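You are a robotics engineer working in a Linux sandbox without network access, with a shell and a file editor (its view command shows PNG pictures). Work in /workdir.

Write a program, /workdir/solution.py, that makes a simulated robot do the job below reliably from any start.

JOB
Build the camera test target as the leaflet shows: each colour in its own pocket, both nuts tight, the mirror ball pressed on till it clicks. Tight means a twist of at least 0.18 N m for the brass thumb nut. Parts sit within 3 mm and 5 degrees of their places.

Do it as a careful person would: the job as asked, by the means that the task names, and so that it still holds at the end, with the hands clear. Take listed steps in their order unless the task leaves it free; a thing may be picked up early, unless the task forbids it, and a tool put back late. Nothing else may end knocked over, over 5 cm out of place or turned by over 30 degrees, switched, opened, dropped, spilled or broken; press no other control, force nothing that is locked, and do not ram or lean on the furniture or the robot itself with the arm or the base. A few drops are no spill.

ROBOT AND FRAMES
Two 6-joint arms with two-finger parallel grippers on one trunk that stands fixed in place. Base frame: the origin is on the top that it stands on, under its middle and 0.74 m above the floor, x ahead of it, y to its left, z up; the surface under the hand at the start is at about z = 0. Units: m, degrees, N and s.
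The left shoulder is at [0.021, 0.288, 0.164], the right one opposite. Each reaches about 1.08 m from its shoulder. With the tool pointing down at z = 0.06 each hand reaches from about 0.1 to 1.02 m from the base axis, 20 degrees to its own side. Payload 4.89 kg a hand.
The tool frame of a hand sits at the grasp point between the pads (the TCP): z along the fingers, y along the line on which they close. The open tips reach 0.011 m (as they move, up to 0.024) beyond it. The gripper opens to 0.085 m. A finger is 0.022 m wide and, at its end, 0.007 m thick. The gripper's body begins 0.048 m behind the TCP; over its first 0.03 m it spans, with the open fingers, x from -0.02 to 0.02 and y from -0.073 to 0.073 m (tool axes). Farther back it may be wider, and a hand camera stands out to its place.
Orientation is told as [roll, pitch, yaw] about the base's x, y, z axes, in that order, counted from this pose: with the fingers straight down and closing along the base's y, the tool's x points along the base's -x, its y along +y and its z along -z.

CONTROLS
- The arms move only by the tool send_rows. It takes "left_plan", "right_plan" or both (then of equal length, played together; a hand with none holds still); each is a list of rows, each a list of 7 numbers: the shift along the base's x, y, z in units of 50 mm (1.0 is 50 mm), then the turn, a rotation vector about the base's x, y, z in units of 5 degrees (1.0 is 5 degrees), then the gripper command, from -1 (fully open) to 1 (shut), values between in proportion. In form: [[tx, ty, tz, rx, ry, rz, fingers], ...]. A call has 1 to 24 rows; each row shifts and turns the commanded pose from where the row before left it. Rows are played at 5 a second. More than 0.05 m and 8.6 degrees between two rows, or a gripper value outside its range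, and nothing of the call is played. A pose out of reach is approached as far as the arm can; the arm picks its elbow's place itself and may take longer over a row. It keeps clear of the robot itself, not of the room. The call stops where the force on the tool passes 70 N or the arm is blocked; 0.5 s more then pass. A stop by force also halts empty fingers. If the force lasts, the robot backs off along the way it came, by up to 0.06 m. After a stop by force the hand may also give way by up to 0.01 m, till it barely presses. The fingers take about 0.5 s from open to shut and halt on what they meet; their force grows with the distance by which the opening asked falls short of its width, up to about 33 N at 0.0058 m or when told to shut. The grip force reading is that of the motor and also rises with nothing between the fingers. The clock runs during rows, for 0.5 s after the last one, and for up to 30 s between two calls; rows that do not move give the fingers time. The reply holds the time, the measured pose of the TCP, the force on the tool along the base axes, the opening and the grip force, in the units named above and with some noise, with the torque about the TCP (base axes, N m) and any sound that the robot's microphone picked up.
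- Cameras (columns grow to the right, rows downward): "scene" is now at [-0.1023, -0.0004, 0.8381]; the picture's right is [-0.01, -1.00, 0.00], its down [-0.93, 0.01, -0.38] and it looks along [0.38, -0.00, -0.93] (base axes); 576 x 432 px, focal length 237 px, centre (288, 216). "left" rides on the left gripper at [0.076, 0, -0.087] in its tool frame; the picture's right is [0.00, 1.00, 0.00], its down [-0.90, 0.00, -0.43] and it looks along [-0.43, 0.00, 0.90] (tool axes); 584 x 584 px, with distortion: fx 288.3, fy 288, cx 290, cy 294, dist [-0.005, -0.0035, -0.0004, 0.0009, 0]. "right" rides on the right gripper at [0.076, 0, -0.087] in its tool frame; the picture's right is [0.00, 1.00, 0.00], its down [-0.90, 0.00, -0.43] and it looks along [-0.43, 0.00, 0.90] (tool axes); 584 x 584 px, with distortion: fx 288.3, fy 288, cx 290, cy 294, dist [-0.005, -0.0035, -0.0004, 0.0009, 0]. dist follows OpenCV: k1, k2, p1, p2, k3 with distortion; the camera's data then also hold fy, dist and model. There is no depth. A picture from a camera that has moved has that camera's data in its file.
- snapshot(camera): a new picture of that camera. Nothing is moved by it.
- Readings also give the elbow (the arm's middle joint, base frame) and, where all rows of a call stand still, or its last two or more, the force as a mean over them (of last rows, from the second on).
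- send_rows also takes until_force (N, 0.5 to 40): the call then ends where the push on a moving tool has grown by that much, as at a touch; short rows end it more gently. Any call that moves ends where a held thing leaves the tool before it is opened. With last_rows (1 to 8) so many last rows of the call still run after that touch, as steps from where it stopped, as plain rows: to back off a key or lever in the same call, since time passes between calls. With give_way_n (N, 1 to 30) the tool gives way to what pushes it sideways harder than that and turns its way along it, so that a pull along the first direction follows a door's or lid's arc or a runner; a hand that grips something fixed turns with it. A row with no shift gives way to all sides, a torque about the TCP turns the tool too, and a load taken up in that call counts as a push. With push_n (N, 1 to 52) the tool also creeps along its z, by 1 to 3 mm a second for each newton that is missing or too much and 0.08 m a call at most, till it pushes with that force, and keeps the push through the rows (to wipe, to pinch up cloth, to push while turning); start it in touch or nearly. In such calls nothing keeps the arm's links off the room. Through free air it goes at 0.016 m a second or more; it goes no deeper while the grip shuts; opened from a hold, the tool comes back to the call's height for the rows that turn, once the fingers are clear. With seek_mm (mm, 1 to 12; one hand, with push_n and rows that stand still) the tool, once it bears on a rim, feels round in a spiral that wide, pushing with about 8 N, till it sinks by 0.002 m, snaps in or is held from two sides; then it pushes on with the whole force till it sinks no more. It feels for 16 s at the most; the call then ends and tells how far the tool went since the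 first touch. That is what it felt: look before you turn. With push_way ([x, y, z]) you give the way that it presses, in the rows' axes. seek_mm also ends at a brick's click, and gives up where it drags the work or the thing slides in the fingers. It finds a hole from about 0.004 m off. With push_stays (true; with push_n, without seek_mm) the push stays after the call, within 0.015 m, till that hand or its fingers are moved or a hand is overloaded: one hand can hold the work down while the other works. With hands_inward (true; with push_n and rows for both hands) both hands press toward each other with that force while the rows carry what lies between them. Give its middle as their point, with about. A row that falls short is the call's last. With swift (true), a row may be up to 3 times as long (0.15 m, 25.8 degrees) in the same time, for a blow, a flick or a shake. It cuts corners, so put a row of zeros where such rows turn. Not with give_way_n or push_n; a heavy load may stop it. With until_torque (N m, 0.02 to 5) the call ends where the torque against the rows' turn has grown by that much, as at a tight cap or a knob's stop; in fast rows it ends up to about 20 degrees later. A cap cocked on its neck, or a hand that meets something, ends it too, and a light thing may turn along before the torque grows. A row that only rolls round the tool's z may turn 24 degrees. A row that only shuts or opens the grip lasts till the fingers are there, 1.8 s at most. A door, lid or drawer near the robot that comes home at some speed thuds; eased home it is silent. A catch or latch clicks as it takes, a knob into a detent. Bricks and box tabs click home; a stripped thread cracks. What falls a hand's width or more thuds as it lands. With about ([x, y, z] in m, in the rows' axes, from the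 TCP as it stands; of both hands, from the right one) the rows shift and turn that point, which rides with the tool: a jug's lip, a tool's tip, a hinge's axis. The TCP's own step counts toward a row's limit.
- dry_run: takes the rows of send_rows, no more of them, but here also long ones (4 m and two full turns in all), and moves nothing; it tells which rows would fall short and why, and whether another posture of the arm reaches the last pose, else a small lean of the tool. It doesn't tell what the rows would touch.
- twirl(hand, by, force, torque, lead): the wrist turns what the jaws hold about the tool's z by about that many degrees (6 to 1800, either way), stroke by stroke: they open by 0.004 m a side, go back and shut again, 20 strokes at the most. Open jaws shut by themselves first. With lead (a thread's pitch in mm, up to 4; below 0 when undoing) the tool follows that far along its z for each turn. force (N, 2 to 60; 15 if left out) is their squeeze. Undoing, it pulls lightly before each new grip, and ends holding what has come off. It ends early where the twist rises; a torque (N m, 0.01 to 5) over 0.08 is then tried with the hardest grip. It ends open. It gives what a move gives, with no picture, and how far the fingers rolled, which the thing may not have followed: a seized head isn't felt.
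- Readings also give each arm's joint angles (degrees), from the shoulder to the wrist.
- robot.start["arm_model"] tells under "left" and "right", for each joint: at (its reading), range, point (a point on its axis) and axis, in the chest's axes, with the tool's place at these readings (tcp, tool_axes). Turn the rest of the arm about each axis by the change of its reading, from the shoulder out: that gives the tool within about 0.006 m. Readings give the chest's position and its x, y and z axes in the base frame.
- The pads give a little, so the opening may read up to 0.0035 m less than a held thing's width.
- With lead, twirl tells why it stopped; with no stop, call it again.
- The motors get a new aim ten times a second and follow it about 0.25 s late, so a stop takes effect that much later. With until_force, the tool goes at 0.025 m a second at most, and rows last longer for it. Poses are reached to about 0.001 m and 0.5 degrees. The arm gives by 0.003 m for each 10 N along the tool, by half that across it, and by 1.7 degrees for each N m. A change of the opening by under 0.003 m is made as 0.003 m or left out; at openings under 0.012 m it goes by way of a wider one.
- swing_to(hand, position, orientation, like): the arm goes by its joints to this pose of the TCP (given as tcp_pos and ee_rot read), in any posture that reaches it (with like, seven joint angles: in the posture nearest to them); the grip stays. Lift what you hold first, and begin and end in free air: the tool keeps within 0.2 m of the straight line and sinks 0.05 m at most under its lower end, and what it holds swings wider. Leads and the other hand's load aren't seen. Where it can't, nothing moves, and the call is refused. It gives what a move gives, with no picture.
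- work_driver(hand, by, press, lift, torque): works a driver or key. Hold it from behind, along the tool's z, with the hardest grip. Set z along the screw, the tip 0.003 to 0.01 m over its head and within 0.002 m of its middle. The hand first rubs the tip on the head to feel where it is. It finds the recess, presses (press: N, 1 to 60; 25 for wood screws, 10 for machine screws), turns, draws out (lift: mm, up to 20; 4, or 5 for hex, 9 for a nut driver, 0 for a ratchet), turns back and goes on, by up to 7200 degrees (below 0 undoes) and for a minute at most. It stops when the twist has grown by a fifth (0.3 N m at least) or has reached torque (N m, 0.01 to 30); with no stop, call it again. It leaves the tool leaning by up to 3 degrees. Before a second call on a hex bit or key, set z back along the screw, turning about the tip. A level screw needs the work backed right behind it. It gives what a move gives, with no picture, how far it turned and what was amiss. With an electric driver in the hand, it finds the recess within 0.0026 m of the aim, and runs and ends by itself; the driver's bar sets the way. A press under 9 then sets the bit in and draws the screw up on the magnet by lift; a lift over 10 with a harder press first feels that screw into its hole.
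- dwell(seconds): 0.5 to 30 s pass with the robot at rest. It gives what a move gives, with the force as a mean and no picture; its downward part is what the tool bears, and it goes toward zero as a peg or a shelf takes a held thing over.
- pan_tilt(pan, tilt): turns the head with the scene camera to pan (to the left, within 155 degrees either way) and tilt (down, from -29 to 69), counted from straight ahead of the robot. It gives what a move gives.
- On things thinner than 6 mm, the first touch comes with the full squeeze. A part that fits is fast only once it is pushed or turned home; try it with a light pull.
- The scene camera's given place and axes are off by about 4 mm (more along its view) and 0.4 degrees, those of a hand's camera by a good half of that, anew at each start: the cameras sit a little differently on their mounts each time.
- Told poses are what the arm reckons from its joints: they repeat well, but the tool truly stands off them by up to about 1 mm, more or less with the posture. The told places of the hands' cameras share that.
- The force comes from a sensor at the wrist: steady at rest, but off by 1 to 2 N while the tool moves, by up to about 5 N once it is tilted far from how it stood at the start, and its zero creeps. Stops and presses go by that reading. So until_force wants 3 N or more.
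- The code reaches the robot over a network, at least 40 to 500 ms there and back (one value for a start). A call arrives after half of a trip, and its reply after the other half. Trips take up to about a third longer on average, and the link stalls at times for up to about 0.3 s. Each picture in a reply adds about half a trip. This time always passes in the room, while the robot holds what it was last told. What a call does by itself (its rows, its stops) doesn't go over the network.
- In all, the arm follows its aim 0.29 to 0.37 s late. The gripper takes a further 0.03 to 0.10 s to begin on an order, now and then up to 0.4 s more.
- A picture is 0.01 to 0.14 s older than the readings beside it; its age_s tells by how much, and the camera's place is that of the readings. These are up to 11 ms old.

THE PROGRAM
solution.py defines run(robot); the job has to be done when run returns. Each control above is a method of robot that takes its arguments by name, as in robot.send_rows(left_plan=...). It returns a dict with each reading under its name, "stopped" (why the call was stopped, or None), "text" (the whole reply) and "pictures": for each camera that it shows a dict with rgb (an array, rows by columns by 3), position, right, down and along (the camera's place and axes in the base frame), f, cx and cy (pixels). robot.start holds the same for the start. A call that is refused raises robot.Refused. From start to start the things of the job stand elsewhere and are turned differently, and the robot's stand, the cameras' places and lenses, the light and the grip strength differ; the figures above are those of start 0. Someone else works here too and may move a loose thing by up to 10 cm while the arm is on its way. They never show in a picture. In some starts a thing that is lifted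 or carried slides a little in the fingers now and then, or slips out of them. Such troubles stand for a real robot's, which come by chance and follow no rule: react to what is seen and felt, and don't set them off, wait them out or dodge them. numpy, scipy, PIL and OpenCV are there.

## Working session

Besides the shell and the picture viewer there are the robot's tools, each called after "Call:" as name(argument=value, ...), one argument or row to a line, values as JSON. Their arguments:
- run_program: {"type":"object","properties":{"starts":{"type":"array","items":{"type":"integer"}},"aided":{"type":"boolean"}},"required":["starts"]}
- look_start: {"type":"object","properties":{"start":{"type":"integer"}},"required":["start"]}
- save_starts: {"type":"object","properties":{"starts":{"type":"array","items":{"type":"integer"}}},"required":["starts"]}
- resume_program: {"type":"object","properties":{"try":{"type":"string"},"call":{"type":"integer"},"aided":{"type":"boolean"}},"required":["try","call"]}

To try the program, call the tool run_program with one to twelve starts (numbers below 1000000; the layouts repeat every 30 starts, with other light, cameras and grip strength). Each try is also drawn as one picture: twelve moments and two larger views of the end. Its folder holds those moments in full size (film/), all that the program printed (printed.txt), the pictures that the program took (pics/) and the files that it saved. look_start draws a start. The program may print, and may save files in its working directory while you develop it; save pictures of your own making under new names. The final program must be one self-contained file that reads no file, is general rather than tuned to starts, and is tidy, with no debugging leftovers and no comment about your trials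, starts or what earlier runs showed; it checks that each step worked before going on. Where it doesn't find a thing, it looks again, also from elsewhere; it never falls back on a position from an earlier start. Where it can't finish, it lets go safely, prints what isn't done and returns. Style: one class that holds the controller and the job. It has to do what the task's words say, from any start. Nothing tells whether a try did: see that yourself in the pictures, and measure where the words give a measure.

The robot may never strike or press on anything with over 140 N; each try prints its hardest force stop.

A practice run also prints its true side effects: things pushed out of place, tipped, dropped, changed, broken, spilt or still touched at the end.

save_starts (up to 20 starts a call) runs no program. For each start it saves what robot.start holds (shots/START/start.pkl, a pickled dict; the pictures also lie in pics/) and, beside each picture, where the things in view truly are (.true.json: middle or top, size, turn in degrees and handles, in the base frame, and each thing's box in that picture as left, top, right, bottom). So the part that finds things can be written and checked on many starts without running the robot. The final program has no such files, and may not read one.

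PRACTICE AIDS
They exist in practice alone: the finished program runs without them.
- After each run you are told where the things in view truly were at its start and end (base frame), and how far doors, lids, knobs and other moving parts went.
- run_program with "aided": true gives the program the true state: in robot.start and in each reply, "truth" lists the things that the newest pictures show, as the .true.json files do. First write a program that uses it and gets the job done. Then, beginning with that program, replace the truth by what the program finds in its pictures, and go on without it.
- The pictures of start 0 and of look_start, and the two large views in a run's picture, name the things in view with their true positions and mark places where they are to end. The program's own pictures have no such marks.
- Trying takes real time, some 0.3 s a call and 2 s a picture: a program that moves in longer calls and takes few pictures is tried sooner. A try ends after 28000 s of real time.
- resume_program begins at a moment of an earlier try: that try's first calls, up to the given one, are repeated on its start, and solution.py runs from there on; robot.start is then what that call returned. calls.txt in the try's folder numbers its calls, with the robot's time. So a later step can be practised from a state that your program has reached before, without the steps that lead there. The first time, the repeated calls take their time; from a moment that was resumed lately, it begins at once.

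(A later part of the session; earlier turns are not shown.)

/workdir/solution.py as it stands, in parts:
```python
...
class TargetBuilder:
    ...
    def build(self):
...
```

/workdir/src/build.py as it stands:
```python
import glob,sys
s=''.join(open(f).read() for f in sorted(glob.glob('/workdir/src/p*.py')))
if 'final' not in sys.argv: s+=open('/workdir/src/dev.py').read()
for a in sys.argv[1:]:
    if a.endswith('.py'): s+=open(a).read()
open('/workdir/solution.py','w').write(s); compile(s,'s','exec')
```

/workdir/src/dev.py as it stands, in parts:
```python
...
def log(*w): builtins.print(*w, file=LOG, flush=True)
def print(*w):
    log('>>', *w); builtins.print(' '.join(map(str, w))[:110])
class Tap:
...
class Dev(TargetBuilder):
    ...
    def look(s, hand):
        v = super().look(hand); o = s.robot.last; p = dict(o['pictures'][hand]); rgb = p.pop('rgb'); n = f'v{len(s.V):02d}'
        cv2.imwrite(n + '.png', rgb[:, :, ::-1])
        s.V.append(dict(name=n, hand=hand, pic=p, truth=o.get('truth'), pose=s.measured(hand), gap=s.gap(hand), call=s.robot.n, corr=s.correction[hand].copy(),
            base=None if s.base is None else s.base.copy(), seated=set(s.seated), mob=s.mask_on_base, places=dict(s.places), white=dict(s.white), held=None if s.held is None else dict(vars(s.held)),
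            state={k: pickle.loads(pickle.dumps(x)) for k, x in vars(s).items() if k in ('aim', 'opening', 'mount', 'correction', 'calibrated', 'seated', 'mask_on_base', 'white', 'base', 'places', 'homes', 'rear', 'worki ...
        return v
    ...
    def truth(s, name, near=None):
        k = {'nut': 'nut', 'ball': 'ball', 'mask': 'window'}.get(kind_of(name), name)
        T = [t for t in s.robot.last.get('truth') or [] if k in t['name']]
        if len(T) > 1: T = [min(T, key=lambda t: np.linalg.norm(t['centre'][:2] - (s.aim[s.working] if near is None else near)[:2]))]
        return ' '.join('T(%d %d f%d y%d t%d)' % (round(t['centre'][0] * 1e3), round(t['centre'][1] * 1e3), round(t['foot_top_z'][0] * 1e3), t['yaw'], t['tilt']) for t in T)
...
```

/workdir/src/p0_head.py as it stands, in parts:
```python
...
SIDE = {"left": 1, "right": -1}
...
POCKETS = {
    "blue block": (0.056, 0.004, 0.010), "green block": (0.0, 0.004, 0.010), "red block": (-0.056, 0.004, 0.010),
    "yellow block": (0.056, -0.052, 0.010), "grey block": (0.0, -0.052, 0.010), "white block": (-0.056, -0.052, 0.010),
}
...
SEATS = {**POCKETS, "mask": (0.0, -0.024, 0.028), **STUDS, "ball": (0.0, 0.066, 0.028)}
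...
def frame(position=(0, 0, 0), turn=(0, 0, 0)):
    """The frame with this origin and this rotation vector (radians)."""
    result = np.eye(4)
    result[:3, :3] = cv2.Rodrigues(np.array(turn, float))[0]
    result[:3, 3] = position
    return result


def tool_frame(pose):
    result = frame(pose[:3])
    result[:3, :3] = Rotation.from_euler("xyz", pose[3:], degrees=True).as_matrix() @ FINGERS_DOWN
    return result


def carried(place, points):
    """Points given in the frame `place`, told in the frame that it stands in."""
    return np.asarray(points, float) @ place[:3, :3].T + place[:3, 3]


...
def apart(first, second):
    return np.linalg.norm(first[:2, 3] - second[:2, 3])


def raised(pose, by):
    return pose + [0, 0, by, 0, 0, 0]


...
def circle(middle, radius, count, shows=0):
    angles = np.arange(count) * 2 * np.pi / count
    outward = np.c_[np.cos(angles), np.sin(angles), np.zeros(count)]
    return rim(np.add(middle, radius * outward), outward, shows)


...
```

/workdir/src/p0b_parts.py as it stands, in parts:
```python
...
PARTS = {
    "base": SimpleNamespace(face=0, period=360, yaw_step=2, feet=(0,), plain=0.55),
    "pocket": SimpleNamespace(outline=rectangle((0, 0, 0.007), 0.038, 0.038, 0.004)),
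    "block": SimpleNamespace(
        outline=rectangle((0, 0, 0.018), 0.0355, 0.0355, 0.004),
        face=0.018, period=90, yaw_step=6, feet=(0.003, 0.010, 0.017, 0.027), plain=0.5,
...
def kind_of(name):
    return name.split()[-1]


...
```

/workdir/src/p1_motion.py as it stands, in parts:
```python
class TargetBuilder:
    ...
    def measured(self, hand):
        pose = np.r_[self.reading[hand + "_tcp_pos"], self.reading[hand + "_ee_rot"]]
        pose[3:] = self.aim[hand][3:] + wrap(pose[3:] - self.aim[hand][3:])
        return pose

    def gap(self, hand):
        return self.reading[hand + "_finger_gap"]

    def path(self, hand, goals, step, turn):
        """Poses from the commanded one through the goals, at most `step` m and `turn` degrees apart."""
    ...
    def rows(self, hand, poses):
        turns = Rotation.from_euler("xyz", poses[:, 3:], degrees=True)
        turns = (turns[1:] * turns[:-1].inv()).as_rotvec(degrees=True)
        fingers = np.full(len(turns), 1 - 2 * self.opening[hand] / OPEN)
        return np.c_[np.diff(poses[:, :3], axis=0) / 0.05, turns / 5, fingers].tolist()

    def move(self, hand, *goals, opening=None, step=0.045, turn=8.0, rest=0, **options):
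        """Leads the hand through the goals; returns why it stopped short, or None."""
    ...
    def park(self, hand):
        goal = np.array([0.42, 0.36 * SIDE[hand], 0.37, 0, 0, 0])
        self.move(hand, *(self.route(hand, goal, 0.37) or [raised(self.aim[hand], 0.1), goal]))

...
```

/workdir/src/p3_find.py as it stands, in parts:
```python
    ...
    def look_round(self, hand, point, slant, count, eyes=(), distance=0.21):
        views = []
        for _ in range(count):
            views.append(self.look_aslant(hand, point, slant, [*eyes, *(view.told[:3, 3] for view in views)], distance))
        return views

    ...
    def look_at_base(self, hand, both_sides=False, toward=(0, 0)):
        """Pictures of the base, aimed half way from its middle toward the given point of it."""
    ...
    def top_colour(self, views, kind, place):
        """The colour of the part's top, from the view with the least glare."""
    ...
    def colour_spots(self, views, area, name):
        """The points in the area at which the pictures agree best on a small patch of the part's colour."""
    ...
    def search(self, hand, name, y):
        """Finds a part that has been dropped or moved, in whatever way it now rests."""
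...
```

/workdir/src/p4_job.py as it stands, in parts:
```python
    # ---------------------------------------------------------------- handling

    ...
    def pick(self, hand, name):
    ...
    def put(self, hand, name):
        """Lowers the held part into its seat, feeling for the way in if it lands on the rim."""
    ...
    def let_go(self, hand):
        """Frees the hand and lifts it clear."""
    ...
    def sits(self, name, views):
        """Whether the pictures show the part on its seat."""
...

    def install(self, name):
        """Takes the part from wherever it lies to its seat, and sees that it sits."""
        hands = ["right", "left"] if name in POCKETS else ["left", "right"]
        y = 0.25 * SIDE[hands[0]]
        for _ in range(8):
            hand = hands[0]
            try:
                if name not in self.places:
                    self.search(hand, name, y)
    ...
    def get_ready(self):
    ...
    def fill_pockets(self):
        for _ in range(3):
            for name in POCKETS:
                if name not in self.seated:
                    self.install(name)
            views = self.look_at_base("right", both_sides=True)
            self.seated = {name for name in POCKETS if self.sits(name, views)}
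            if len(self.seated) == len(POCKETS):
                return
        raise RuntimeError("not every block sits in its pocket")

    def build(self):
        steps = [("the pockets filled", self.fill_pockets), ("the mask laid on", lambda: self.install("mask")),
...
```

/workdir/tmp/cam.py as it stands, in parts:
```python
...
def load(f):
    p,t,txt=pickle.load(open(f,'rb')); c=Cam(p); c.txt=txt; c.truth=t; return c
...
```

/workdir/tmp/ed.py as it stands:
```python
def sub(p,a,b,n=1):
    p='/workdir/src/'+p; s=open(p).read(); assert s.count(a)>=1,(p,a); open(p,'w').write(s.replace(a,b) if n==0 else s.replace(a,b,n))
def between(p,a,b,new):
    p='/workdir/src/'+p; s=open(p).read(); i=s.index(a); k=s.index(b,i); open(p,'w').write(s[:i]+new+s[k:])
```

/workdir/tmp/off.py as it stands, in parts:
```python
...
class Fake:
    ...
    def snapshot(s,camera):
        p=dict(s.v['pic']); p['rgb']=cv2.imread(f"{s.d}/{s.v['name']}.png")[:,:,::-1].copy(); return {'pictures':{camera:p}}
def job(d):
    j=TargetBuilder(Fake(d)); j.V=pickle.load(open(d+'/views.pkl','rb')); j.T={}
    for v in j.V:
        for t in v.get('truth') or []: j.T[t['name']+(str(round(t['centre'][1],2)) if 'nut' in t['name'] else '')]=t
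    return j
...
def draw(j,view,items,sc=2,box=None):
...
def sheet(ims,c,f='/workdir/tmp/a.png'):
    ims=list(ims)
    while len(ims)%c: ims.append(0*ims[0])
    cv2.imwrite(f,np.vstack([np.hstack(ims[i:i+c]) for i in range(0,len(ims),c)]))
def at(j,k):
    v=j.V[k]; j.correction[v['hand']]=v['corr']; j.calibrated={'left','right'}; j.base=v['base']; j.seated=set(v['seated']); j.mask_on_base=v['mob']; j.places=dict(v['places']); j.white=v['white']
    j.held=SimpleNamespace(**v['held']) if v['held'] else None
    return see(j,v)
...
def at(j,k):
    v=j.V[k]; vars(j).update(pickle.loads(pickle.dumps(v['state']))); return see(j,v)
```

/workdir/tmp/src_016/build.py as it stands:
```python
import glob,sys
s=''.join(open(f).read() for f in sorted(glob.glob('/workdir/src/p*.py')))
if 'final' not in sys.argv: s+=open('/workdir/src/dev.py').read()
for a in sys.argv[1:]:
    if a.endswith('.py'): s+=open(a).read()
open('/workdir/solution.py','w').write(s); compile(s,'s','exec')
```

```bash
cd /workdir; python3 - <<'E'
exec(open('/workdir/tmp/ed.py').read())
between('p4_job.py','    def install(','    # ------','''    def confirm(self, hand, name):
        """Sees that the part sits: from both sides of the base and, if that leaves a doubt, from close by."""
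        self.seated.add(name)
        if name == "mask":
            self.mask_on_base = frame(SEATS[name])
        if self.sits(name, self.look_at_base(hand, both_sides=True, toward=SEATS[name])):
            return
        middle = carried(self.base, np.add(SEATS[name], (0, 0, PARTS[kind_of(name)].middle)))
        if not self.sits(name, self.look_round(hand, middle, 30, 3, distance=0.25 if name == "mask" else 0.21)):
            raise RuntimeError("it doesn't sit right")

    def clear_pocket(self, hand, name):
        """Takes another block that lies in this one's pocket back to the tray."""
        for other in POCKETS:
            if other != name and other in self.places and apart(self.places[other], self.base @ frame(SEATS[name])) < 0.03:
                self.pick(hand, other)
                self.let_go(hand)

    def install(self, name):
        """Takes the part from wherever it lies to its seat, and sees that it sits."""
        hands = ["right", "left"] if name in POCKETS else ["left", "right"]
        y = 0.25 * SIDE[hands[0]]
        for _ in range(10):
            hand = hands[0]
            try:
                if name not in self.places:
                    self.search(hand, name, y)
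                y = self.places[name][1, 3]
                self.clear_pocket(hand, name)
                self.pick(hand, name)
                self.put(hand, name)
                y = self.base[1, 3]
                return self.confirm(hand, name)
            except RuntimeError as trouble:
                print(f"{name}: {trouble}")
                if self.held is not None and self.gap(hand) < 0.006:
                    y = self.aim[hand][1]
                self.let_go(hand)
                self.seated.discard(name)
                self.places.pop(name, None)
                if name == "mask":
                    self.mask_on_base = None
                if "reach" in str(trouble):
                    hands.reverse()
        raise RuntimeError(f"the {name} isn't in its place")

''')
sub('p4_job.py','''            self.seated = {name for name in POCKETS if self.sits(name, views)}
''','''            self.seated = {name for name in POCKETS if self.sits(name, views)}
            grey, white = (self.top_colour(views, "block", self.base @ frame(SEATS[name])).sum()
                           for name in ("grey block", "white block"))
            if grey > 1.3 * white:
                self.seated -= {"grey block", "white block"}
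''')
E
cat > tmp/x_turn.py <<'E'

def run(robot):
    j = Dev(Tap(robot)); j.EXTRA = False
    def show(tag, hand, name):
        j.look(hand); s = j.robot.snapshot(camera='scene'); cv2.imwrite(f'sc_{name[:5]}_{tag}.png', s['pictures']['scene']['rgb'][:, :, ::-1]); j.look(hand)
        log(tag, j.measured(hand) * [1e3, 1e3, 1e3, 1, 1, 1], j.gap(hand), j.truth(name), j.reading[hand + '_contact_force'])
    def drop(hand, name, lean, leans):
        part = PARTS[kind_of(name)]; old = part.leans; part.leans = leans
        j.pick(hand, name); part.leans = old
        a = j.aim[hand].copy(); g = a.copy()
        j.move(hand, raised(a, .06)); g[4] = lean
        H = carried(tool_frame(a) @ j.held.place, (0, 0, part.middle)); g[:3] += H - carried(tool_frame(g) @ j.held.place, (0, 0, part.middle))
        g[2] += j.held.source[2, 3] - .002 - carried(tool_frame(g) @ j.held.place, part.body)[:, 2].min()
        log('goal', g * [1e3, 1e3, 1e3, 1, 1, 1])
        j.move(hand, raised(g, .05)); j.move(hand, raised(g, .012), rest=2); show('hover', hand, name); j.move(hand, g, until_force=4); show('down', hand, name); j.move(hand, opening=.06); show('open', hand, name)
        j.held = None; j.move(hand, raised(j.aim[hand], .1)); show('up', hand, name)
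    try:
        j.get_ready()
        drop('right', 'blue block', 58, (-28,)); drop('left', 'second nut', 62, (-28,)); drop('left', 'first nut', -35, (35,))
    except Exception: log(traceback.format_exc()); print('CRASH')
    pickle.dump(Dev.V, open('views.pkl', 'wb'))
E
python3 src/build.py tmp/x_turn.py
```

```text
(no output)
```

Call:
run_program(
  starts=[1],
  aided=true,
)

```text
start 1: the program ran to its end; ended at 215 s after 162 calls; force stops 0; side effects: none; picture: runs/019_start1/film.png
truly, at the start (base frame, m): target base middle [0.251, -0.023, 0.02], turned -98.0 degrees; red block middle [0.289, -0.332, 0.013], turned 104.0 degrees; green block middle [0.35, -0.384, 0.013], turned -86.0 degrees; blue block middle [0.258, -0.238, 0.013], turned -86.0 degrees; white block middle [0.344, -0.308, 0.013], turned -86.0 degrees; grey block middle [0.27, -0.39, 0.013], turned -86.0 degrees; yellow block middle [0.338, -0.232, 0.013], turned -86.0 degrees; window mask middle [0.353, 0.305, 0.025], turned -94.0 degrees; brass thumb nut middle [0.228, 0.333, 0.012], turned -83.0 degrees; brass thumb nut middle [0.237, 0.263, 0.012], turned -83.0 degrees; mirror ball middle [0.243, 0.188, 0.035], turned -83.0 degrees; target leaflet middle [0.568, -0.023, 0.133], turned -98.0 degrees; yellow t-shirt middle [0.568, -0.42, 0.036], its own corners (two of the hem, then the upper outer ends) [[0.489, -0.425, 0.005], [0.561, -0.417, 0.005], [0.617, -0.519, 0.005], [0.513, -0.344, 0.005]], the middle of its top edge [0.652, -0.443, 0.009], 20% lying open; blue washing tub middle [0.565, -0.43, 0.043], turned -90.0 degrees; block tray middle [0.304, -0.311, 0.006], turned -86.0 degrees; mask tray middle [0.301, 0.266, 0.008], turned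 -83.0 degrees
truly, at the end (base frame, m): target base middle [0.251, -0.023, 0.02], turned -98.0 degrees; red block middle [0.289, -0.332, 0.013], turned 104.0 degrees; green block middle [0.35, -0.384, 0.013], turned -86.0 degrees; blue block middle [0.257, -0.22, 0.013], turned -86.0 degrees; white block middle [0.344, -0.308, 0.013], turned -86.0 degrees; grey block middle [0.27, -0.39, 0.013], turned -86.0 degrees; yellow block middle [0.338, -0.232, 0.013], turned -86.0 degrees; window mask middle [0.353, 0.305, 0.025], turned -94.0 degrees; brass thumb nut middle [0.235, 0.333, 0.012], turned -81.0 degrees; brass thumb nut middle [0.235, 0.252, 0.012], turned -81.0 degrees; mirror ball middle [0.243, 0.188, 0.035], turned -83.0 degrees; mask tray middle [0.301, 0.266, 0.008], turned -83.0 degrees; yellow t-shirt middle [0.568, -0.42, 0.036], its own corners (two of the hem, then the upper outer ends) [[0.489, -0.425, 0.005], [0.561, -0.417, 0.005], [0.617, -0.519, 0.005], [0.513, -0.344, 0.005]], the middle of its top edge [0.652, -0.443, 0.009], 20% lying open; blue washing tub middle [0.565, -0.43, 0.043], turned -90.0 degrees; block tray middle [0.304, -0.311, 0.006], turned -86.0 degrees; folded blue t-shirt middle [0.585, 0.436, 0.031], turned -89.0 degrees
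```

```bash
cd /workdir; grep -v "cal \|found" runs/019_start1/log.txt | cut -c1-200
```

```text
   [79 120s v17] picked blue block right [ 258.7 -238.2    4.6    4.1    0.5] pose [-28.3 -85.7] 0.0361
goal [ 260.1 -262.3   32.6    0.    58.   -85.8]
hover [ 259.2 -249.8   94.2   -0.2   25.3  -86.2] 0.0361 T(258 -235 f52 y-87 t54) [0.3, -0.7, -0.3]
down [ 259.2 -249.8   94.2   -0.2   25.3  -86.2] 0.0361 T(258 -235 f52 y-87 t54) [-0.1, -0.6, -0.2]
open [ 259.2 -249.8   94.1   -0.2   25.3  -86.2] 0.06 T(257 -220 f4 y-86 t0) [0.0, -0.7, 0.3]
up [ 258.9 -249.8  193.7   -0.1   25.1  -86.2] 0.06 T(257 -220 f4 y-86 t0) [0.5, -1.4, 0.1]
   [112 161s v27] picked second nut left [237.5 262.9   4.5   0.    0.3] pose [-28.   75.2] 0.0239
goal [242.5 282.   25.4  -0.1  62.   75.1]
hover [238.6 266.4  93.5  -0.1  13.9  74.9] 0.0239 T(236 260 f53 y-76 t42) [-0.5, 0.3, 0.6]
down [238.6 266.4  93.5  -0.1  13.9  74.9] 0.0239 T(236 260 f53 y-76 t42) [-0.2, 0.3, 0.5]
open [238.6 266.4  93.5  -0.1  13.9  74.9] 0.06 T(235 252 f4 y-81 t0) [-0.7, 0.2, 1.1]
up [238.2 266.5 192.8  -0.2  13.8  74.9] 0.06 T(235 252 f4 y-81 t0) [-0.2, 0.0, 0.3]
   [144 198s v37] picked first nut left [229.  332.9   4.    4.    0.5] pose [ 34.9 -15. ] 0.0239
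goal [215.5 337.   34.1  -0.1 -35.  -15. ]
hover [231.1 333.6  97.7   0.4   6.3 -15.2] 0.0239 T(230 334 f58 y-86 t29) [-0.1, 0.1, -0.6]
down [231.1 333.6  97.7   0.4   6.3 -15.2] 0.0239 T(230 334 f58 y-86 t29) [-0.1, 0.3, -0.5]
open [231.1 333.6  97.7   0.4   6.3 -15.2] 0.06 T(235 333 f4 y-81 t0) [-0.2, 0.1, -0.3]
up [230.7 333.2 197.7   0.4   6.2 -15.2] 0.06 T(235 333 f4 y-81 t0) [-0.6, 0.5, -0.7]
```

```bash
cd /workdir; cat > tmp/resume.py <<'E'
# resume.py DIR VIEW 'code using j' : builds solution.py that restores the state of that view; prints the call to resume at
import sys,pickle,subprocess,base64,zlib,textwrap
d,k,code=sys.argv[1],int(sys.argv[2]),sys.argv[3]
if code.endswith('.py'): code=open(code).read()
v=pickle.load(open(d+'/views.pkl','rb'))[k]
blob=base64.b64encode(zlib.compress(pickle.dumps(v['state']))).decode()
open('/workdir/tmp/x_resume.py','w').write(f'''
def run(robot):
    import base64, zlib
    j = Dev.__new__(Dev); j.robot = Tap(robot); j.robot.n = {v['call']}
    j.clicked = False; j.spoilt = []
    vars(j).update(pickle.loads(zlib.decompress(base64.b64decode("{blob}"))))
    j.reading = j.robot.dwell(seconds=0.5)
    try:
{textwrap.indent(code,' '*8)}
    except Exception: log(traceback.format_exc()); print('CRASH')
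    pickle.dump(Dev.V, open('views.pkl', 'wb'))
''')
subprocess.run(['python3','/workdir/src/build.py','/workdir/tmp/x_resume.py']); print('call',v['call'])
E
python3 tmp/resume.py runs/017_start3 -1 "
j.places.pop('first nut', None); j.places.pop('second nut', None)
j.install('first nut'); j.install('second nut')"
```

```text
call 212
```

Call:
resume_program(
  try="017_start3",
  call=212,
  aided=true,
)

```text
start 3: the program ran to its end; ended at 815 s after 1061 calls; force stops 0; side effects: none; picture: runs/020_start3/film.png
truly, at the start (base frame, m): target base middle [0.284, -0.03, 0.02], turned -165.0 degrees; red block middle [0.268, -0.318, 0.013], turned -85.0 degrees; green block middle [0.354, -0.386, 0.013], turned -85.0 degrees; blue block middle [0.26, -0.242, 0.013], turned -85.0 degrees; white block middle [0.324, -0.323, 0.013], turned -177.0 degrees; grey block middle [0.275, -0.394, 0.013], turned -85.0 degrees; yellow block middle [0.34, -0.235, 0.013], turned -85.0 degrees; window mask middle [0.341, 0.265, 0.025], turned -89.0 degrees; brass thumb nut middle [0.237, 0.338, 0.012], turned -89.0 degrees; mirror ball middle [0.236, 0.193, 0.035], turned -89.0 degrees; target leaflet middle [0.591, 0.037, 0.133], turned -89.0 degrees; yellow t-shirt middle [0.568, -0.42, 0.036], its own corners (two of the hem, then the upper outer ends) [[0.489, -0.425, 0.005], [0.561, -0.417, 0.005], [0.617, -0.519, 0.005], [0.513, -0.344, 0.005]], the middle of its top edge [0.652, -0.443, 0.009], 20% lying open; blue washing tub middle [0.565, -0.43, 0.043], turned -90.0 degrees; block tray middle [0.307, -0.314, 0.006], turned -85.0 degrees; mask tray middle [0.303, 0.264, 0.008], turned -89.0 degrees; folded blue t-shirt middle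 [0.585, 0.436, 0.031], turned -89.0 degrees
truly, at the end (base frame, m): target base middle [0.284, -0.03, 0.02], turned -165.0 degrees; window mask middle [0.341, 0.265, 0.025], turned -89.0 degrees; brass thumb nut middle [0.24, 0.338, 0.016], turned -61.0 degrees; brass thumb nut middle [0.24, 0.265, 0.014], turned -82.0 degrees; mirror ball middle [0.235, 0.193, 0.035], turned -87.0 degrees; mask tray middle [0.303, 0.264, 0.008], turned -89.0 degrees; folded blue t-shirt middle [0.585, 0.436, 0.031], turned -89.0 degrees; folded red t-shirt middle [0.595, 0.44, 0.01], turned -91.0 degrees; target leaflet middle [0.591, 0.037, 0.133], turned -89.0 degrees
first nut: its seat is out of reach
first nut: no place to look from
first nut: no place to look from
first nut: no place to look from
first nut: no place to look from
first nut: no place to look from
first nut: no place to look from
first nut: no place to look from
first nut: no place to look from
first nut: no place to look from
CRASH
```

```bash
cd /workdir; d=$(ls -d runs/* | tail -1); echo $d; grep -v "cal \|rests\|  base" $d/log.txt | sed 's/  */ /g' | cut -c1-150 | head -70
```

```text
runs/020_start3
 [219 310s v1] found {'first': [256, 315, -2, 0], 'second': [240, 267, -2, 0]}
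 [231 327s v4] spot [255.5 314.8 8.4] 0.16 [255.8 314.2 20.4 179.9 179.7] az 178 T(256 314 f4 y46 t180)
 [251 356s v8] closed [256. 313.4 20.7 15.1 178.7] T(255 313 f4 y36 t180)
 [253 358s v9] lifted [255.7 313.4 34.8 15.1 178.7] T(254 313 f18 y36 t180)
 [253 358s v9] picked first nut left [255.7 314.6 20.7 179.9 178.8] pose [ -19.9 -164.7] 0.0239
>> first nut: its seat is out of reach
 [271 388s v11] found {'second': [240, 267, -2, 0]}
>> first nut: no place to look from
 [383 437s v14] found {'second': [240, 267, -2, 0]}
>> first nut: no place to look from
 [495 485s v17] found {'second': [240, 267, -3, 0]}
>> first nut: no place to look from
 [607 533s v20] found {'second': [240, 267, -2, 0]}
>> first nut: no place to look from
 [719 582s v23] found {'second': [240, 266, -2, 0]}
>> first nut: no place to look from
 [831 630s v26] found {'second': [240, 267, -2, 0]}
>> first nut: no place to look from
 [943 678s v29] found {'second': [240, 267, -3, 0]}
>> first nut: no place to look from
 [1055 726s v32] found {'second': [240, 267, -3, 0]}
>> first nut: no place to look from
 [1167 775s v35] found {'second': [240, 266, -2, 0]}
>> first nut: no place to look from
Traceback (most recent call last):
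 File "solution.py", line 1437, in run
 j.install('first nut'); j.install('second nut')
 ~~~~~~~~~^^^^^^^^^^^^^
 File "solution.py", line 1220, in install
 raise RuntimeError(f"the {name} isn't in its place")
RuntimeError: the first nut isn't in its place

>> CRASH
```

```bash
cd /workdir; sed -n '272,282p' runs/020_start3/calls.txt | cut -c1-250; cat > tmp/t13.py <<'E'
exec(open('/workdir/tmp/off.py').read())
j=job('runs/020_start3')
for k in (9,10,11,12): print(k,j.V[k]['pose'],j.V[k]['call'])
V=[at(j,k) for k in (10,11)]
print(np.array(j.colour_spots(V,(0.07,j.rear+.08,-.12,.54),'first nut'))*1e3)
sheet([draw(j,at(j,k),[],1) for k in (11,12)],2)
E
python3 tmp/t13.py
```

```text
272 389.7 s dry_run
273 390.0 s dry_run
274 390.3 s dry_run
275 390.6 s dry_run
276 390.9 s dry_run
277 391.3 s dry_run
278 391.6 s dry_run
279 391.9 s dry_run
280 392.2 s dry_run
281 392.5 s dry_run
282 392.8 s dry_run
9 [   0.26    0.32    0.05   -0.5   -19.9  -164.7 ] 253
10 [ 0.32  0.01  0.32 -0.2   0.    0.1 ] 268
11 [ 0.32  0.19  0.32 -0.2   0.    0.1 ] 271
12 [  0.28   0.29   0.14  29.8  -15.1   20.1 ] 295
[[240. 266.  13.]
 [238. 338.  18.]
 [240. 314.  43.]]
```

View /workdir/tmp/a.png

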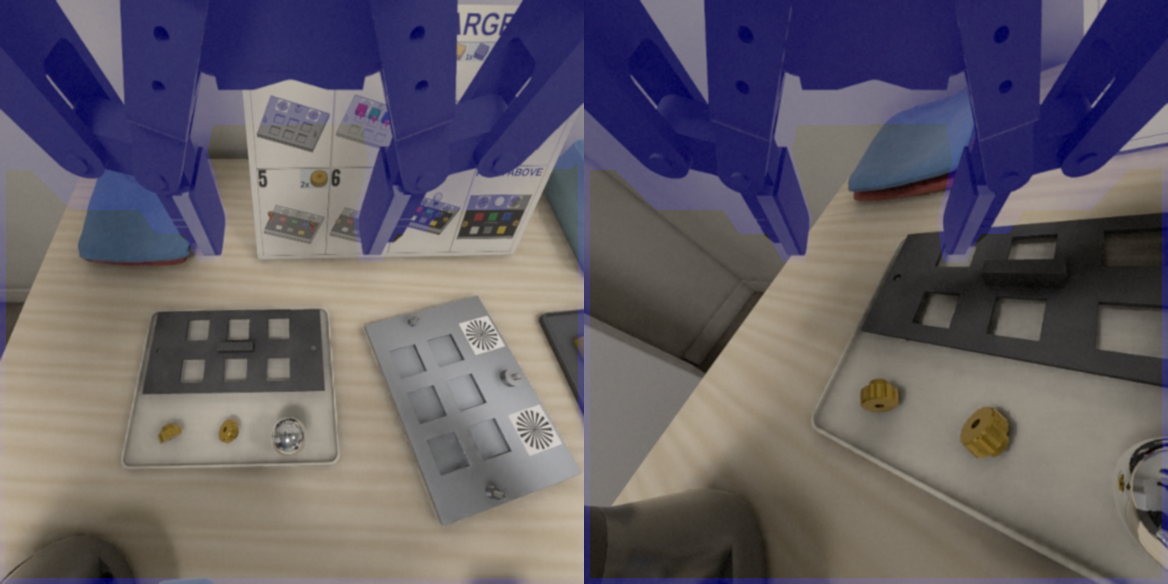

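```bash
cd /workdir; cat > tmp/x_reach.py <<'E'

def run(robot):
    j = TargetBuilder(robot); rng = np.random.default_rng(1); out = []
    for hand in SIDE:
        j.move(hand, raised(j.aim[hand], max(0.38 - j.aim[hand][2], 0))); j.park(hand)
    j.move('left', np.array([.36, .15, .37, 0, 0, 0])); j.move('left', np.array([.36, .15, .2, 0, 0, 0]))
    for k in range(1500):
        p = np.r_[rng.uniform(.1, .42), rng.uniform(-.25, .45), rng.uniform(.02, .2), rng.uniform(-45, 45) * (k % 2), rng.uniform(-35, 62 - 17 * (k % 2)), rng.uniform(-165, 95)]
        mid = np.r_[.36, .15, .2, p[3:]]
        poses = j.path('left', [mid, np.r_[p[:2], .2, p[3:]], p], .25, 45)
        t = robot.dry_run(left_plan=j.rows('left', poses))['text']
        out.append((p, poses, t))
    pickle.dump((out, robot.start['arm_model']), open('reach.pkl', 'wb'))
E
python3 src/build.py tmp/x_reach.py
```

```text
(no output)
```

Call:
run_program(
  starts=[3],
)

```text
start 3: the program ran to its end; ended at 471 s after 1508 calls; force stops 0; side effects: none; picture: runs/021_start3/film.png
truly, at the start (base frame, m): target base middle [0.284, -0.03, 0.02], turned -165.0 degrees; red block middle [0.268, -0.318, 0.013], turned -85.0 degrees; green block middle [0.354, -0.386, 0.013], turned -85.0 degrees; blue block middle [0.26, -0.242, 0.013], turned -85.0 degrees; white block middle [0.324, -0.323, 0.013], turned -177.0 degrees; grey block middle [0.275, -0.394, 0.013], turned -85.0 degrees; yellow block middle [0.34, -0.235, 0.013], turned -85.0 degrees; window mask middle [0.341, 0.265, 0.025], turned -89.0 degrees; brass thumb nut middle [0.237, 0.338, 0.012], turned -89.0 degrees; mirror ball middle [0.236, 0.193, 0.035], turned -89.0 degrees; target leaflet middle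 [0.591, 0.037, 0.133], turned -89.0 degrees; yellow t-shirt middle [0.568, -0.42, 0.036], its own corners (two of the hem, then the upper outer ends) [[0.489, -0.425, 0.005], [0.561, -0.417, 0.005], [0.617, -0.519, 0.005], [0.513, -0.344, 0.005]], the middle of its top edge [0.652, -0.443, 0.009], 20% lying open; blue washing tub middle [0.565, -0.43, 0.043], turned -90.0 degrees; block tray middle [0.307, -0.314, 0.006], turned -85.0 degrees; mask tray middle [0.303, 0.264, 0.008], turned -89.0 degrees; folded blue t-shirt middle [0.585, 0.436, 0.031], turned -89.0 degrees
truly, at the end (base frame, m): target base middle [0.284, -0.03, 0.02], turned -165.0 degrees; red block middle [0.268, -0.318, 0.013], turned -85.0 degrees; green block middle [0.354, -0.386, 0.013], turned -85.0 degrees; blue block middle [0.26, -0.242, 0.013], turned -85.0 degrees; white block middle [0.324, -0.323, 0.013], turned -177.0 degrees; grey block middle [0.275, -0.394, 0.013], turned -85.0 degrees; yellow block middle [0.34, -0.235, 0.013], turned -85.0 degrees; window mask middle [0.341, 0.265, 0.025], turned -89.0 degrees; brass thumb nut middle [0.237, 0.338, 0.012], turned -89.0 degrees; mirror ball middle [0.236, 0.193, 0.035], turned -89.0 degrees; mask tray middle [0.303, 0.264, 0.008], turned -89.0 degrees; target leaflet middle [0.591, 0.037, 0.133], turned -89.0 degrees; yellow t-shirt middle [0.568, -0.42, 0.036], its own corners (two of the hem, then the upper outer ends) [[0.489, -0.425, 0.005], [0.561, -0.417, 0.005], [0.617, -0.519, 0.005], [0.513, -0.344, 0.005]], the middle of its top edge [0.652, -0.443, 0.009], 20% lying open; blue washing tub middle [0.565, -0.43, 0.043], turned -90.0 degrees; block tray middle [0.307, -0.314, 0.006], turned -85.0 degrees; folded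 blue t-shirt middle [0.585, 0.436, 0.031], turned -89.0 degrees
```

```bash
cd /workdir; python3 - <<'E'
import pickle,re,collections,glob
out,m=pickle.load(open(glob.glob('runs/021*/reach.pkl')[0],'rb'))
c=collections.Counter(re.sub(r'[-\d.]+','N',t)[:260] for p,_,t in out)
for k,n in c.most_common(8): print(n,k)
print([t for p,_,t in out if 'every' not in t][:2]); print(m['left'])
E
```

```text
1143 every row is in reach
69 left hand would fall short: row N, N (row N: the arm would meet the robot's body; short by N m and N degrees; no clear posture reaches the last pose from here; it does with the tool turned by [N, N, N] degrees about the base axes)
61 left hand would fall short: row N, N (row N: the arm would meet the robot's body; short by N m and N degrees; no clear posture reaches the last pose from here)
47 left hand would fall short: row N (row N: the arm would meet the robot's body; short by N m and N degrees; no clear posture reaches the last pose from here; it does with the tool turned by [N, N, N] degrees about the base axes)
38 left hand would fall short: row N, N (row N: the arm would meet the other arm; short by N m and N degrees; no clear posture reaches the last pose from here)
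26 left hand would fall short: row N, N (row N: the arm would meet the other arm; short by N m and N degrees; no clear posture reaches the last pose from here; it does with the tool turned by [N, N, N] degrees about the base axes)
26 left hand would fall short: row N (row N: the arm would meet the robot's body; short by N m and N degrees; another posture of the arm reaches the last pose)
19 left hand would fall short: row N, N, N (row N: the arm would meet the robot's body; short by N m and N degrees; no clear posture reaches the last pose from here)
["left hand would fall short: row 4, 5 (row 4: the arm would meet the robot's body; short by 0.021 m and 0.0 degrees; no clear posture reaches the last pose from here; it does with the tool turned by [-9.0, 12.0, -1.0] degrees about the base axes)", "left hand would fall short: row 3, 4 (row 3: the arm would meet the robot's body; short by 0.047 m and 0.0 degrees; no clear posture reaches the last pose from here; it does with the tool turned by [26.0, 15.0, 0.0] degrees about the base axes)"]
{'at': [19.96, 10.91, 0.0, 82.49, 93.4, 90.01, 19.96], 'range': [[-170.0, 170.0], [-95.0, 112.0], [0.0, 0.0], [2.0, 164.0], [-66.0, 273.0], [-170.0, 170.0], [-175.0, 175.0]], 'point': [[0.06, 0.42, 0.0], [0.0129, 0.2903, 0.0], [0.0129, 0.2903, 0.0], [0.1332, 0.386, 0.4174], [0.501, 0.2524, 0.3941], [0.4577, 0.133, 0.3941], [0.5517, 0.0989, 0.2941]], 'axis': [[0.0, 0.0, -1.0], [0.3414, 0.9399, 0.0], [0.0, 0.0, 0.0], [0.3414, 0.9399, 0.0], [-0.3414, -0.9399, 0.0], [0.9399, -0.3414, 0.0], [0.0, -0.0001, 1.0]], 'slides': [False, False, False, False, False, False, False], 'tcp': [0.5517, 0.0989, 0.152], 'tool_axes': [[-1.0, 0.0, 0.0], [0.0, 1.0, 0.0001], [0.0, 0.0001, -1.0]]}
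```

```bash
cd /workdir; cat > tmp/t15.py <<'E'
exec(open('/workdir/tmp/off.py').read())
out,m=pickle.load(open(glob.glob('runs/021*/reach.pkl')[0],'rb'))
def feat(p):
    T=tool_frame(p); z=T[:3,2]; w=T[:3,3]-.242*z-[.06,.42,.164]
    r=np.hypot(*w[:2]); az=np.arctan2(w[1],w[0])+np.arcsin(min(.1333/r,1))
    f=np.array([np.cos(az),np.sin(az),0]); n=np.array([-f[1],f[0],0])
    a5=np.cross(n,z); a5/=np.linalg.norm(a5)   # for tool down: -f
    w4=w+.1*a5; u,h=w4@f,w4[2]; d=np.hypot(u,h)
    elb=180-np.degrees(np.arccos(np.clip((.425**2+.392**2-d*d)/(2*.425*.392),-1,1)))
    sh=np.degrees(np.arctan2(u,h))-np.degrees(np.arccos(np.clip((.425**2+d*d-.392**2)/(2*.425*d),-1,1)))
    return dict(r=r,u=u,h=h,d=d,elb=elb,sh=sh,az=np.degrees(az),zn=z@n,zf=z@f,wf=w@f,tr=np.hypot(*(T[:2,3]-[.06,.42])))
R=[]
for p,poses,t in out:
    k=0 if 'every' in t else 1 if 'body' in t else 2 if 'other arm' in t else 3
    F=feat(p); F['k']=k; F['p']=p; F['t']=t; F['up']=feat(np.r_[p[:2],.2,p[3:]]); R.append(F)
import collections; print(collections.Counter(f['k'] for f in R), collections.Counter(re.findall(r'row \d+: ([^;]*)',f['t'])[0] for f in R if f['k']==3))
import matplotlib; matplotlib.use('Agg'); import matplotlib.pyplot as plt
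fig,ax=plt.subplots(2,3,figsize=(15,9))
for a,(x,y) in zip(ax.ravel(),(('r','h'),('u','h'),('u','zn'),('u','zf'),('sh','elb'),('az','u'))):
    for k,c in enumerate('grbk'): a.scatter([f[x] for f in R if f['k']==k],[f[y] for f in R if f['k']==k],c=c,s=5)
    a.set_xlabel(x); a.set_ylabel(y)
plt.tight_layout(); plt.savefig('tmp/a.png',dpi=85)
E
python3 tmp/t15.py
```

```text
Counter({0: 1143, 1: 241, 2: 99, 3: 17}) Counter({'joint 6 at its end (1 is at the shoulder)': 11, "the arm can't take that pose from this posture": 6})Traceback (most recent call last):
  File "/workdir/tmp/t15.py", line 17, in <module>
    import matplotlib; matplotlib.use('Agg'); import matplotlib.pyplot as plt
    ^^^^^^^^^^^^^^^^^
ModuleNotFoundError: No module named 'matplotlib'
```

View /workdir/tmp/a.png

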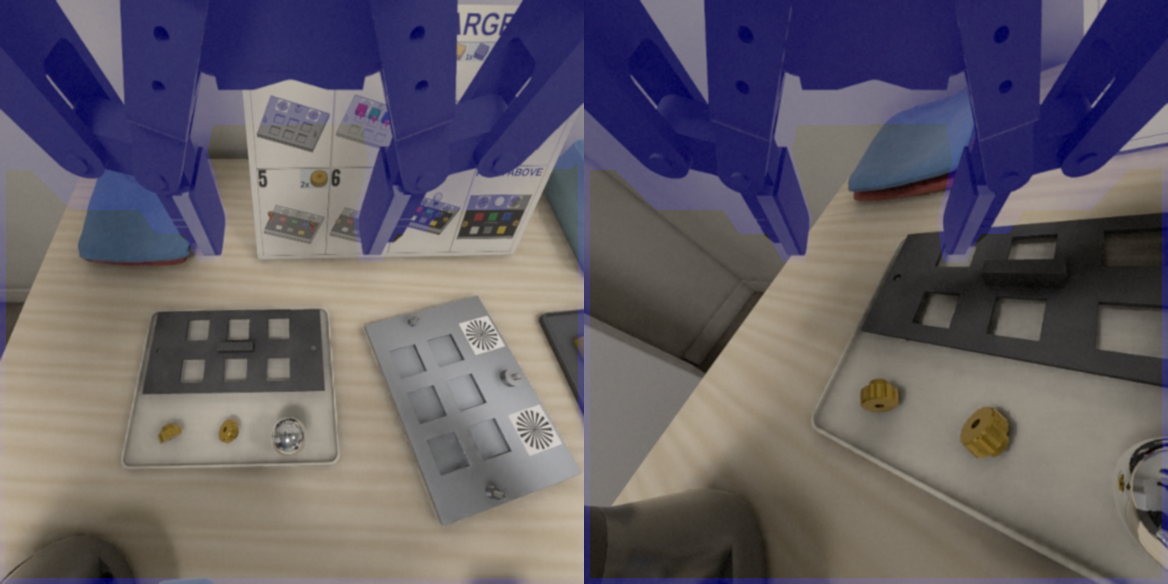

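```bash
cd /workdir; sed -i '/^import matplotlib/,$d' tmp/t15.py; cat >> tmp/t15.py <<'E'
def plot(x,y):
    im=np.full((400,420,3),255,np.uint8); X=np.array([f[x] for f in R]); Y=np.array([f[y] for f in R])
    for f,a,b in zip(R,X,Y): cv2.circle(im,(int(20+380*(a-X.min())/np.ptp(X)),int(370-350*(b-Y.min())/np.ptp(Y))),2,[(0,170,0),(0,0,255),(255,0,0),(0,0,0)][f['k']],-1)
    cv2.putText(im,f'{x} {X.min():.2f}..{X.max():.2f}  {y} {Y.min():.2f}..{Y.max():.2f}',(5,393),0,.5,(0,0,0),1); return im
if __name__=='__main__': sheet([plot(*a) for a in (('r','h'),('u','h'),('u','zn'),('u','zf'),('sh','elb'),('az','u'))],3)
E
python3 tmp/t15.py
```

```text
Counter({0: 1143, 1: 241, 2: 99, 3: 17}) Counter({'joint 6 at its end (1 is at the shoulder)': 11, "the arm can't take that pose from this posture": 6})
```

View /workdir/tmp/a.png

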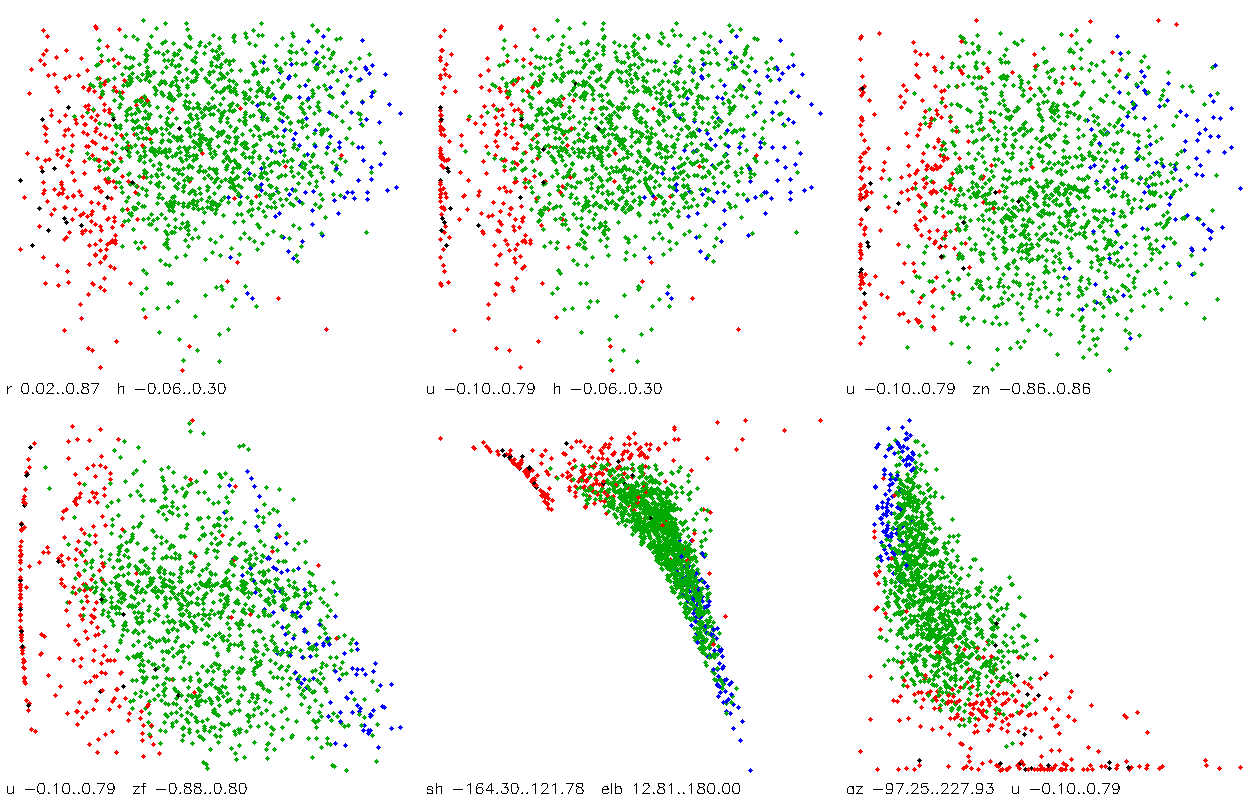

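```bash
cd /workdir; cat > tmp/t16.py <<'E'
__name__='x'; exec(open('/workdir/tmp/t15.py').read())
S=[f for f in R if f['k']<2]
def rad(p,q): return np.linalg.norm(carried(tool_frame(p),q)[:2]-[.06,.42])
y=np.array([f['k'] for f in S]); r=np.array([f['r'] for f in S])
for lo in np.arange(.19,.36,.015): s=(r>=lo)&(r<lo+.015); print('%.3f'%lo,s.sum(),y[s].sum(),end=' | ')
print()
for f in S:
    if f['k']==1 and f['r']>.255: print((f['p']*[1e3,1e3,1e3,1,1,1]).astype(int),'r%.2f cam%.2f tcp%.2f elb%d u%.2f zn%.1f'%(f['r'],rad(f['p'],(.08,0,-.09)),f['tr'],f['elb'],f['u'],f['zn']),re.search(r'row [\d, ]+',f['t']).group(0))
E
python3 tmp/t16.py | cut -c1-200 | head -40
```

```text
Counter({0: 1143, 1: 241, 2: 99, 3: 17}) Counter({'joint 6 at its end (1 is at the shoulder)': 11, "the arm can't take that pose from this posture": 6})
0.190 38 27 | 0.205 34 24 | 0.220 31 19 | 0.235 29 11 | 0.250 34 6 | 0.265 36 3 | 0.280 39 5 | 0.295 54 5 | 0.310 33 2 | 0.325 33 0 | 0.340 47 0 | 0.355 49 1 | 
[ 129 -103  198   20   34 -152] r0.52 cam0.49 tcp0.53 elb113 u0.40 zn0.6 row 7, 8 
[ 156 -200   33  -38  -27   51] r0.60 cam0.67 tcp0.63 elb106 u0.49 zn0.7 row 5, 6 
[209 408 121   0  54  69] r0.28 cam0.16 tcp0.15 elb143 u0.19 zn-0.0 row 5, 6 
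[ 121  169  101    0   59 -137] r0.40 cam0.28 tcp0.26 elb131 u0.31 zn0.7 row 6, 7 
[180 -66  22  35 -32 -83] r0.40 cam0.39 tcp0.50 elb137 u0.30 zn0.5 row 7 
[ 113  195  152    0   48 -133] r0.36 cam0.24 tcp0.23 elb133 u0.26 zn0.6 row 8 
[275 417  44   0  36  86] r0.26 cam0.22 tcp0.22 elb152 u0.15 zn-0.2 row 5, 6 
[ 157 -171  169   41   23 -146] r0.50 cam0.53 tcp0.60 elb118 u0.40 zn0.5 row 7, 8 
[176 312 112   0  53  10] r0.31 cam0.17 tcp0.16 elb139 u0.22 zn0.0 row 4 
[158 352 183   0  47 -97] r0.26 cam0.13 tcp0.12 elb141 u0.13 zn0.6 row 6, 7 
[164 431 165   0  56 -40] r0.28 cam0.13 tcp0.11 elb140 u0.18 zn0.6 row 5, 6 
[207 237  94 -44   9 -31] r0.27 cam0.15 tcp0.23 elb147 u0.15 zn-0.4 row 4 
[142 -15 158 -29 -29  45] r0.43 cam0.48 tcp0.44 elb129 u0.31 zn0.6 row 5, 6 
[ 130 -234  158   34  -24  -75] r0.61 cam0.57 tcp0.66 elb100 u0.50 zn0.6 row 5, 6 
[136 365  73   0  55 -72] r0.28 cam0.12 tcp0.09 elb149 u0.18 zn0.5 row 5, 6 
[148 377  63   0  50 -16] r0.29 cam0.12 tcp0.10 elb148 u0.19 zn0.3 row 4, 5 
[ 262  203   48    0   59 -155] r0.30 cam0.29 tcp0.30 elb156 u0.17 zn0.9 row 5, 6, 7 
[ 127  345   25  -36  -26 -148] r0.26 cam0.20 tcp0.10 elb154 u0.15 zn0.3 row 7, 8 
[ 272 -102   41  -42   36   74] r0.39 cam0.55 tcp0.56 elb135 u0.30 zn0.1 row 4, 5 
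[185 338 133   0  42   7] r0.29 cam0.15 tcp0.15 elb139 u0.19 zn0.1 row 5 
[189 376  20   0  47  32] r0.29 cam0.15 tcp0.14 elb150 u0.19 zn0.1 row 4, 5 
[179 362  22   0  56 -78] r0.30 cam0.15 tcp0.13 elb150 u0.20 zn0.6 row 6 
[147 363  79   0  53 -34] r0.30 cam0.13 tcp0.10 elb145 u0.20 zn0.4 row 5 
[ 298  -25  132    0   59 -151] r0.55 cam0.51 tcp0.51 elb112 u0.44 zn0.9 row 5, 6 
[179 373 130   0  58 -76] r0.30 cam0.15 tcp0.13 elb143 u0.20 zn0.6 row 6 
[ 402 -215   43    0   60 -164] r0.71 cam0.71 tcp0.72 elb86 u0.60 zn0.9 row 6, 7, 8 
[ 275 -215  159    0   61 -150] r0.74 cam0.68 tcp0.67 elb72 u0.64 zn0.8 row 5, 6, 7, 8 
[184 328 105 -43   3 -95] r0.31 cam0.19 tcp0.15 elb140 u0.21 zn0.1 row 7 
[ 140  -99   29   36    7 -114] r0.49 cam0.44 tcp0.53 elb125 u0.37 zn0.5 row 6, 7 
[113 252 145 -37  35 -62] r0.31 cam0.15 tcp0.18 elb136 u0.21 zn-0.1 row 7 
[293 232  44  24 -34 -14] r0.27 cam0.23 tcp0.30 elb160 u0.14 zn0.6 row 4 
[ 172  -22   43    0   53 -162] r0.51 cam0.46 tcp0.46 elb122 u0.39 zn0.8 row 7, 8 
```

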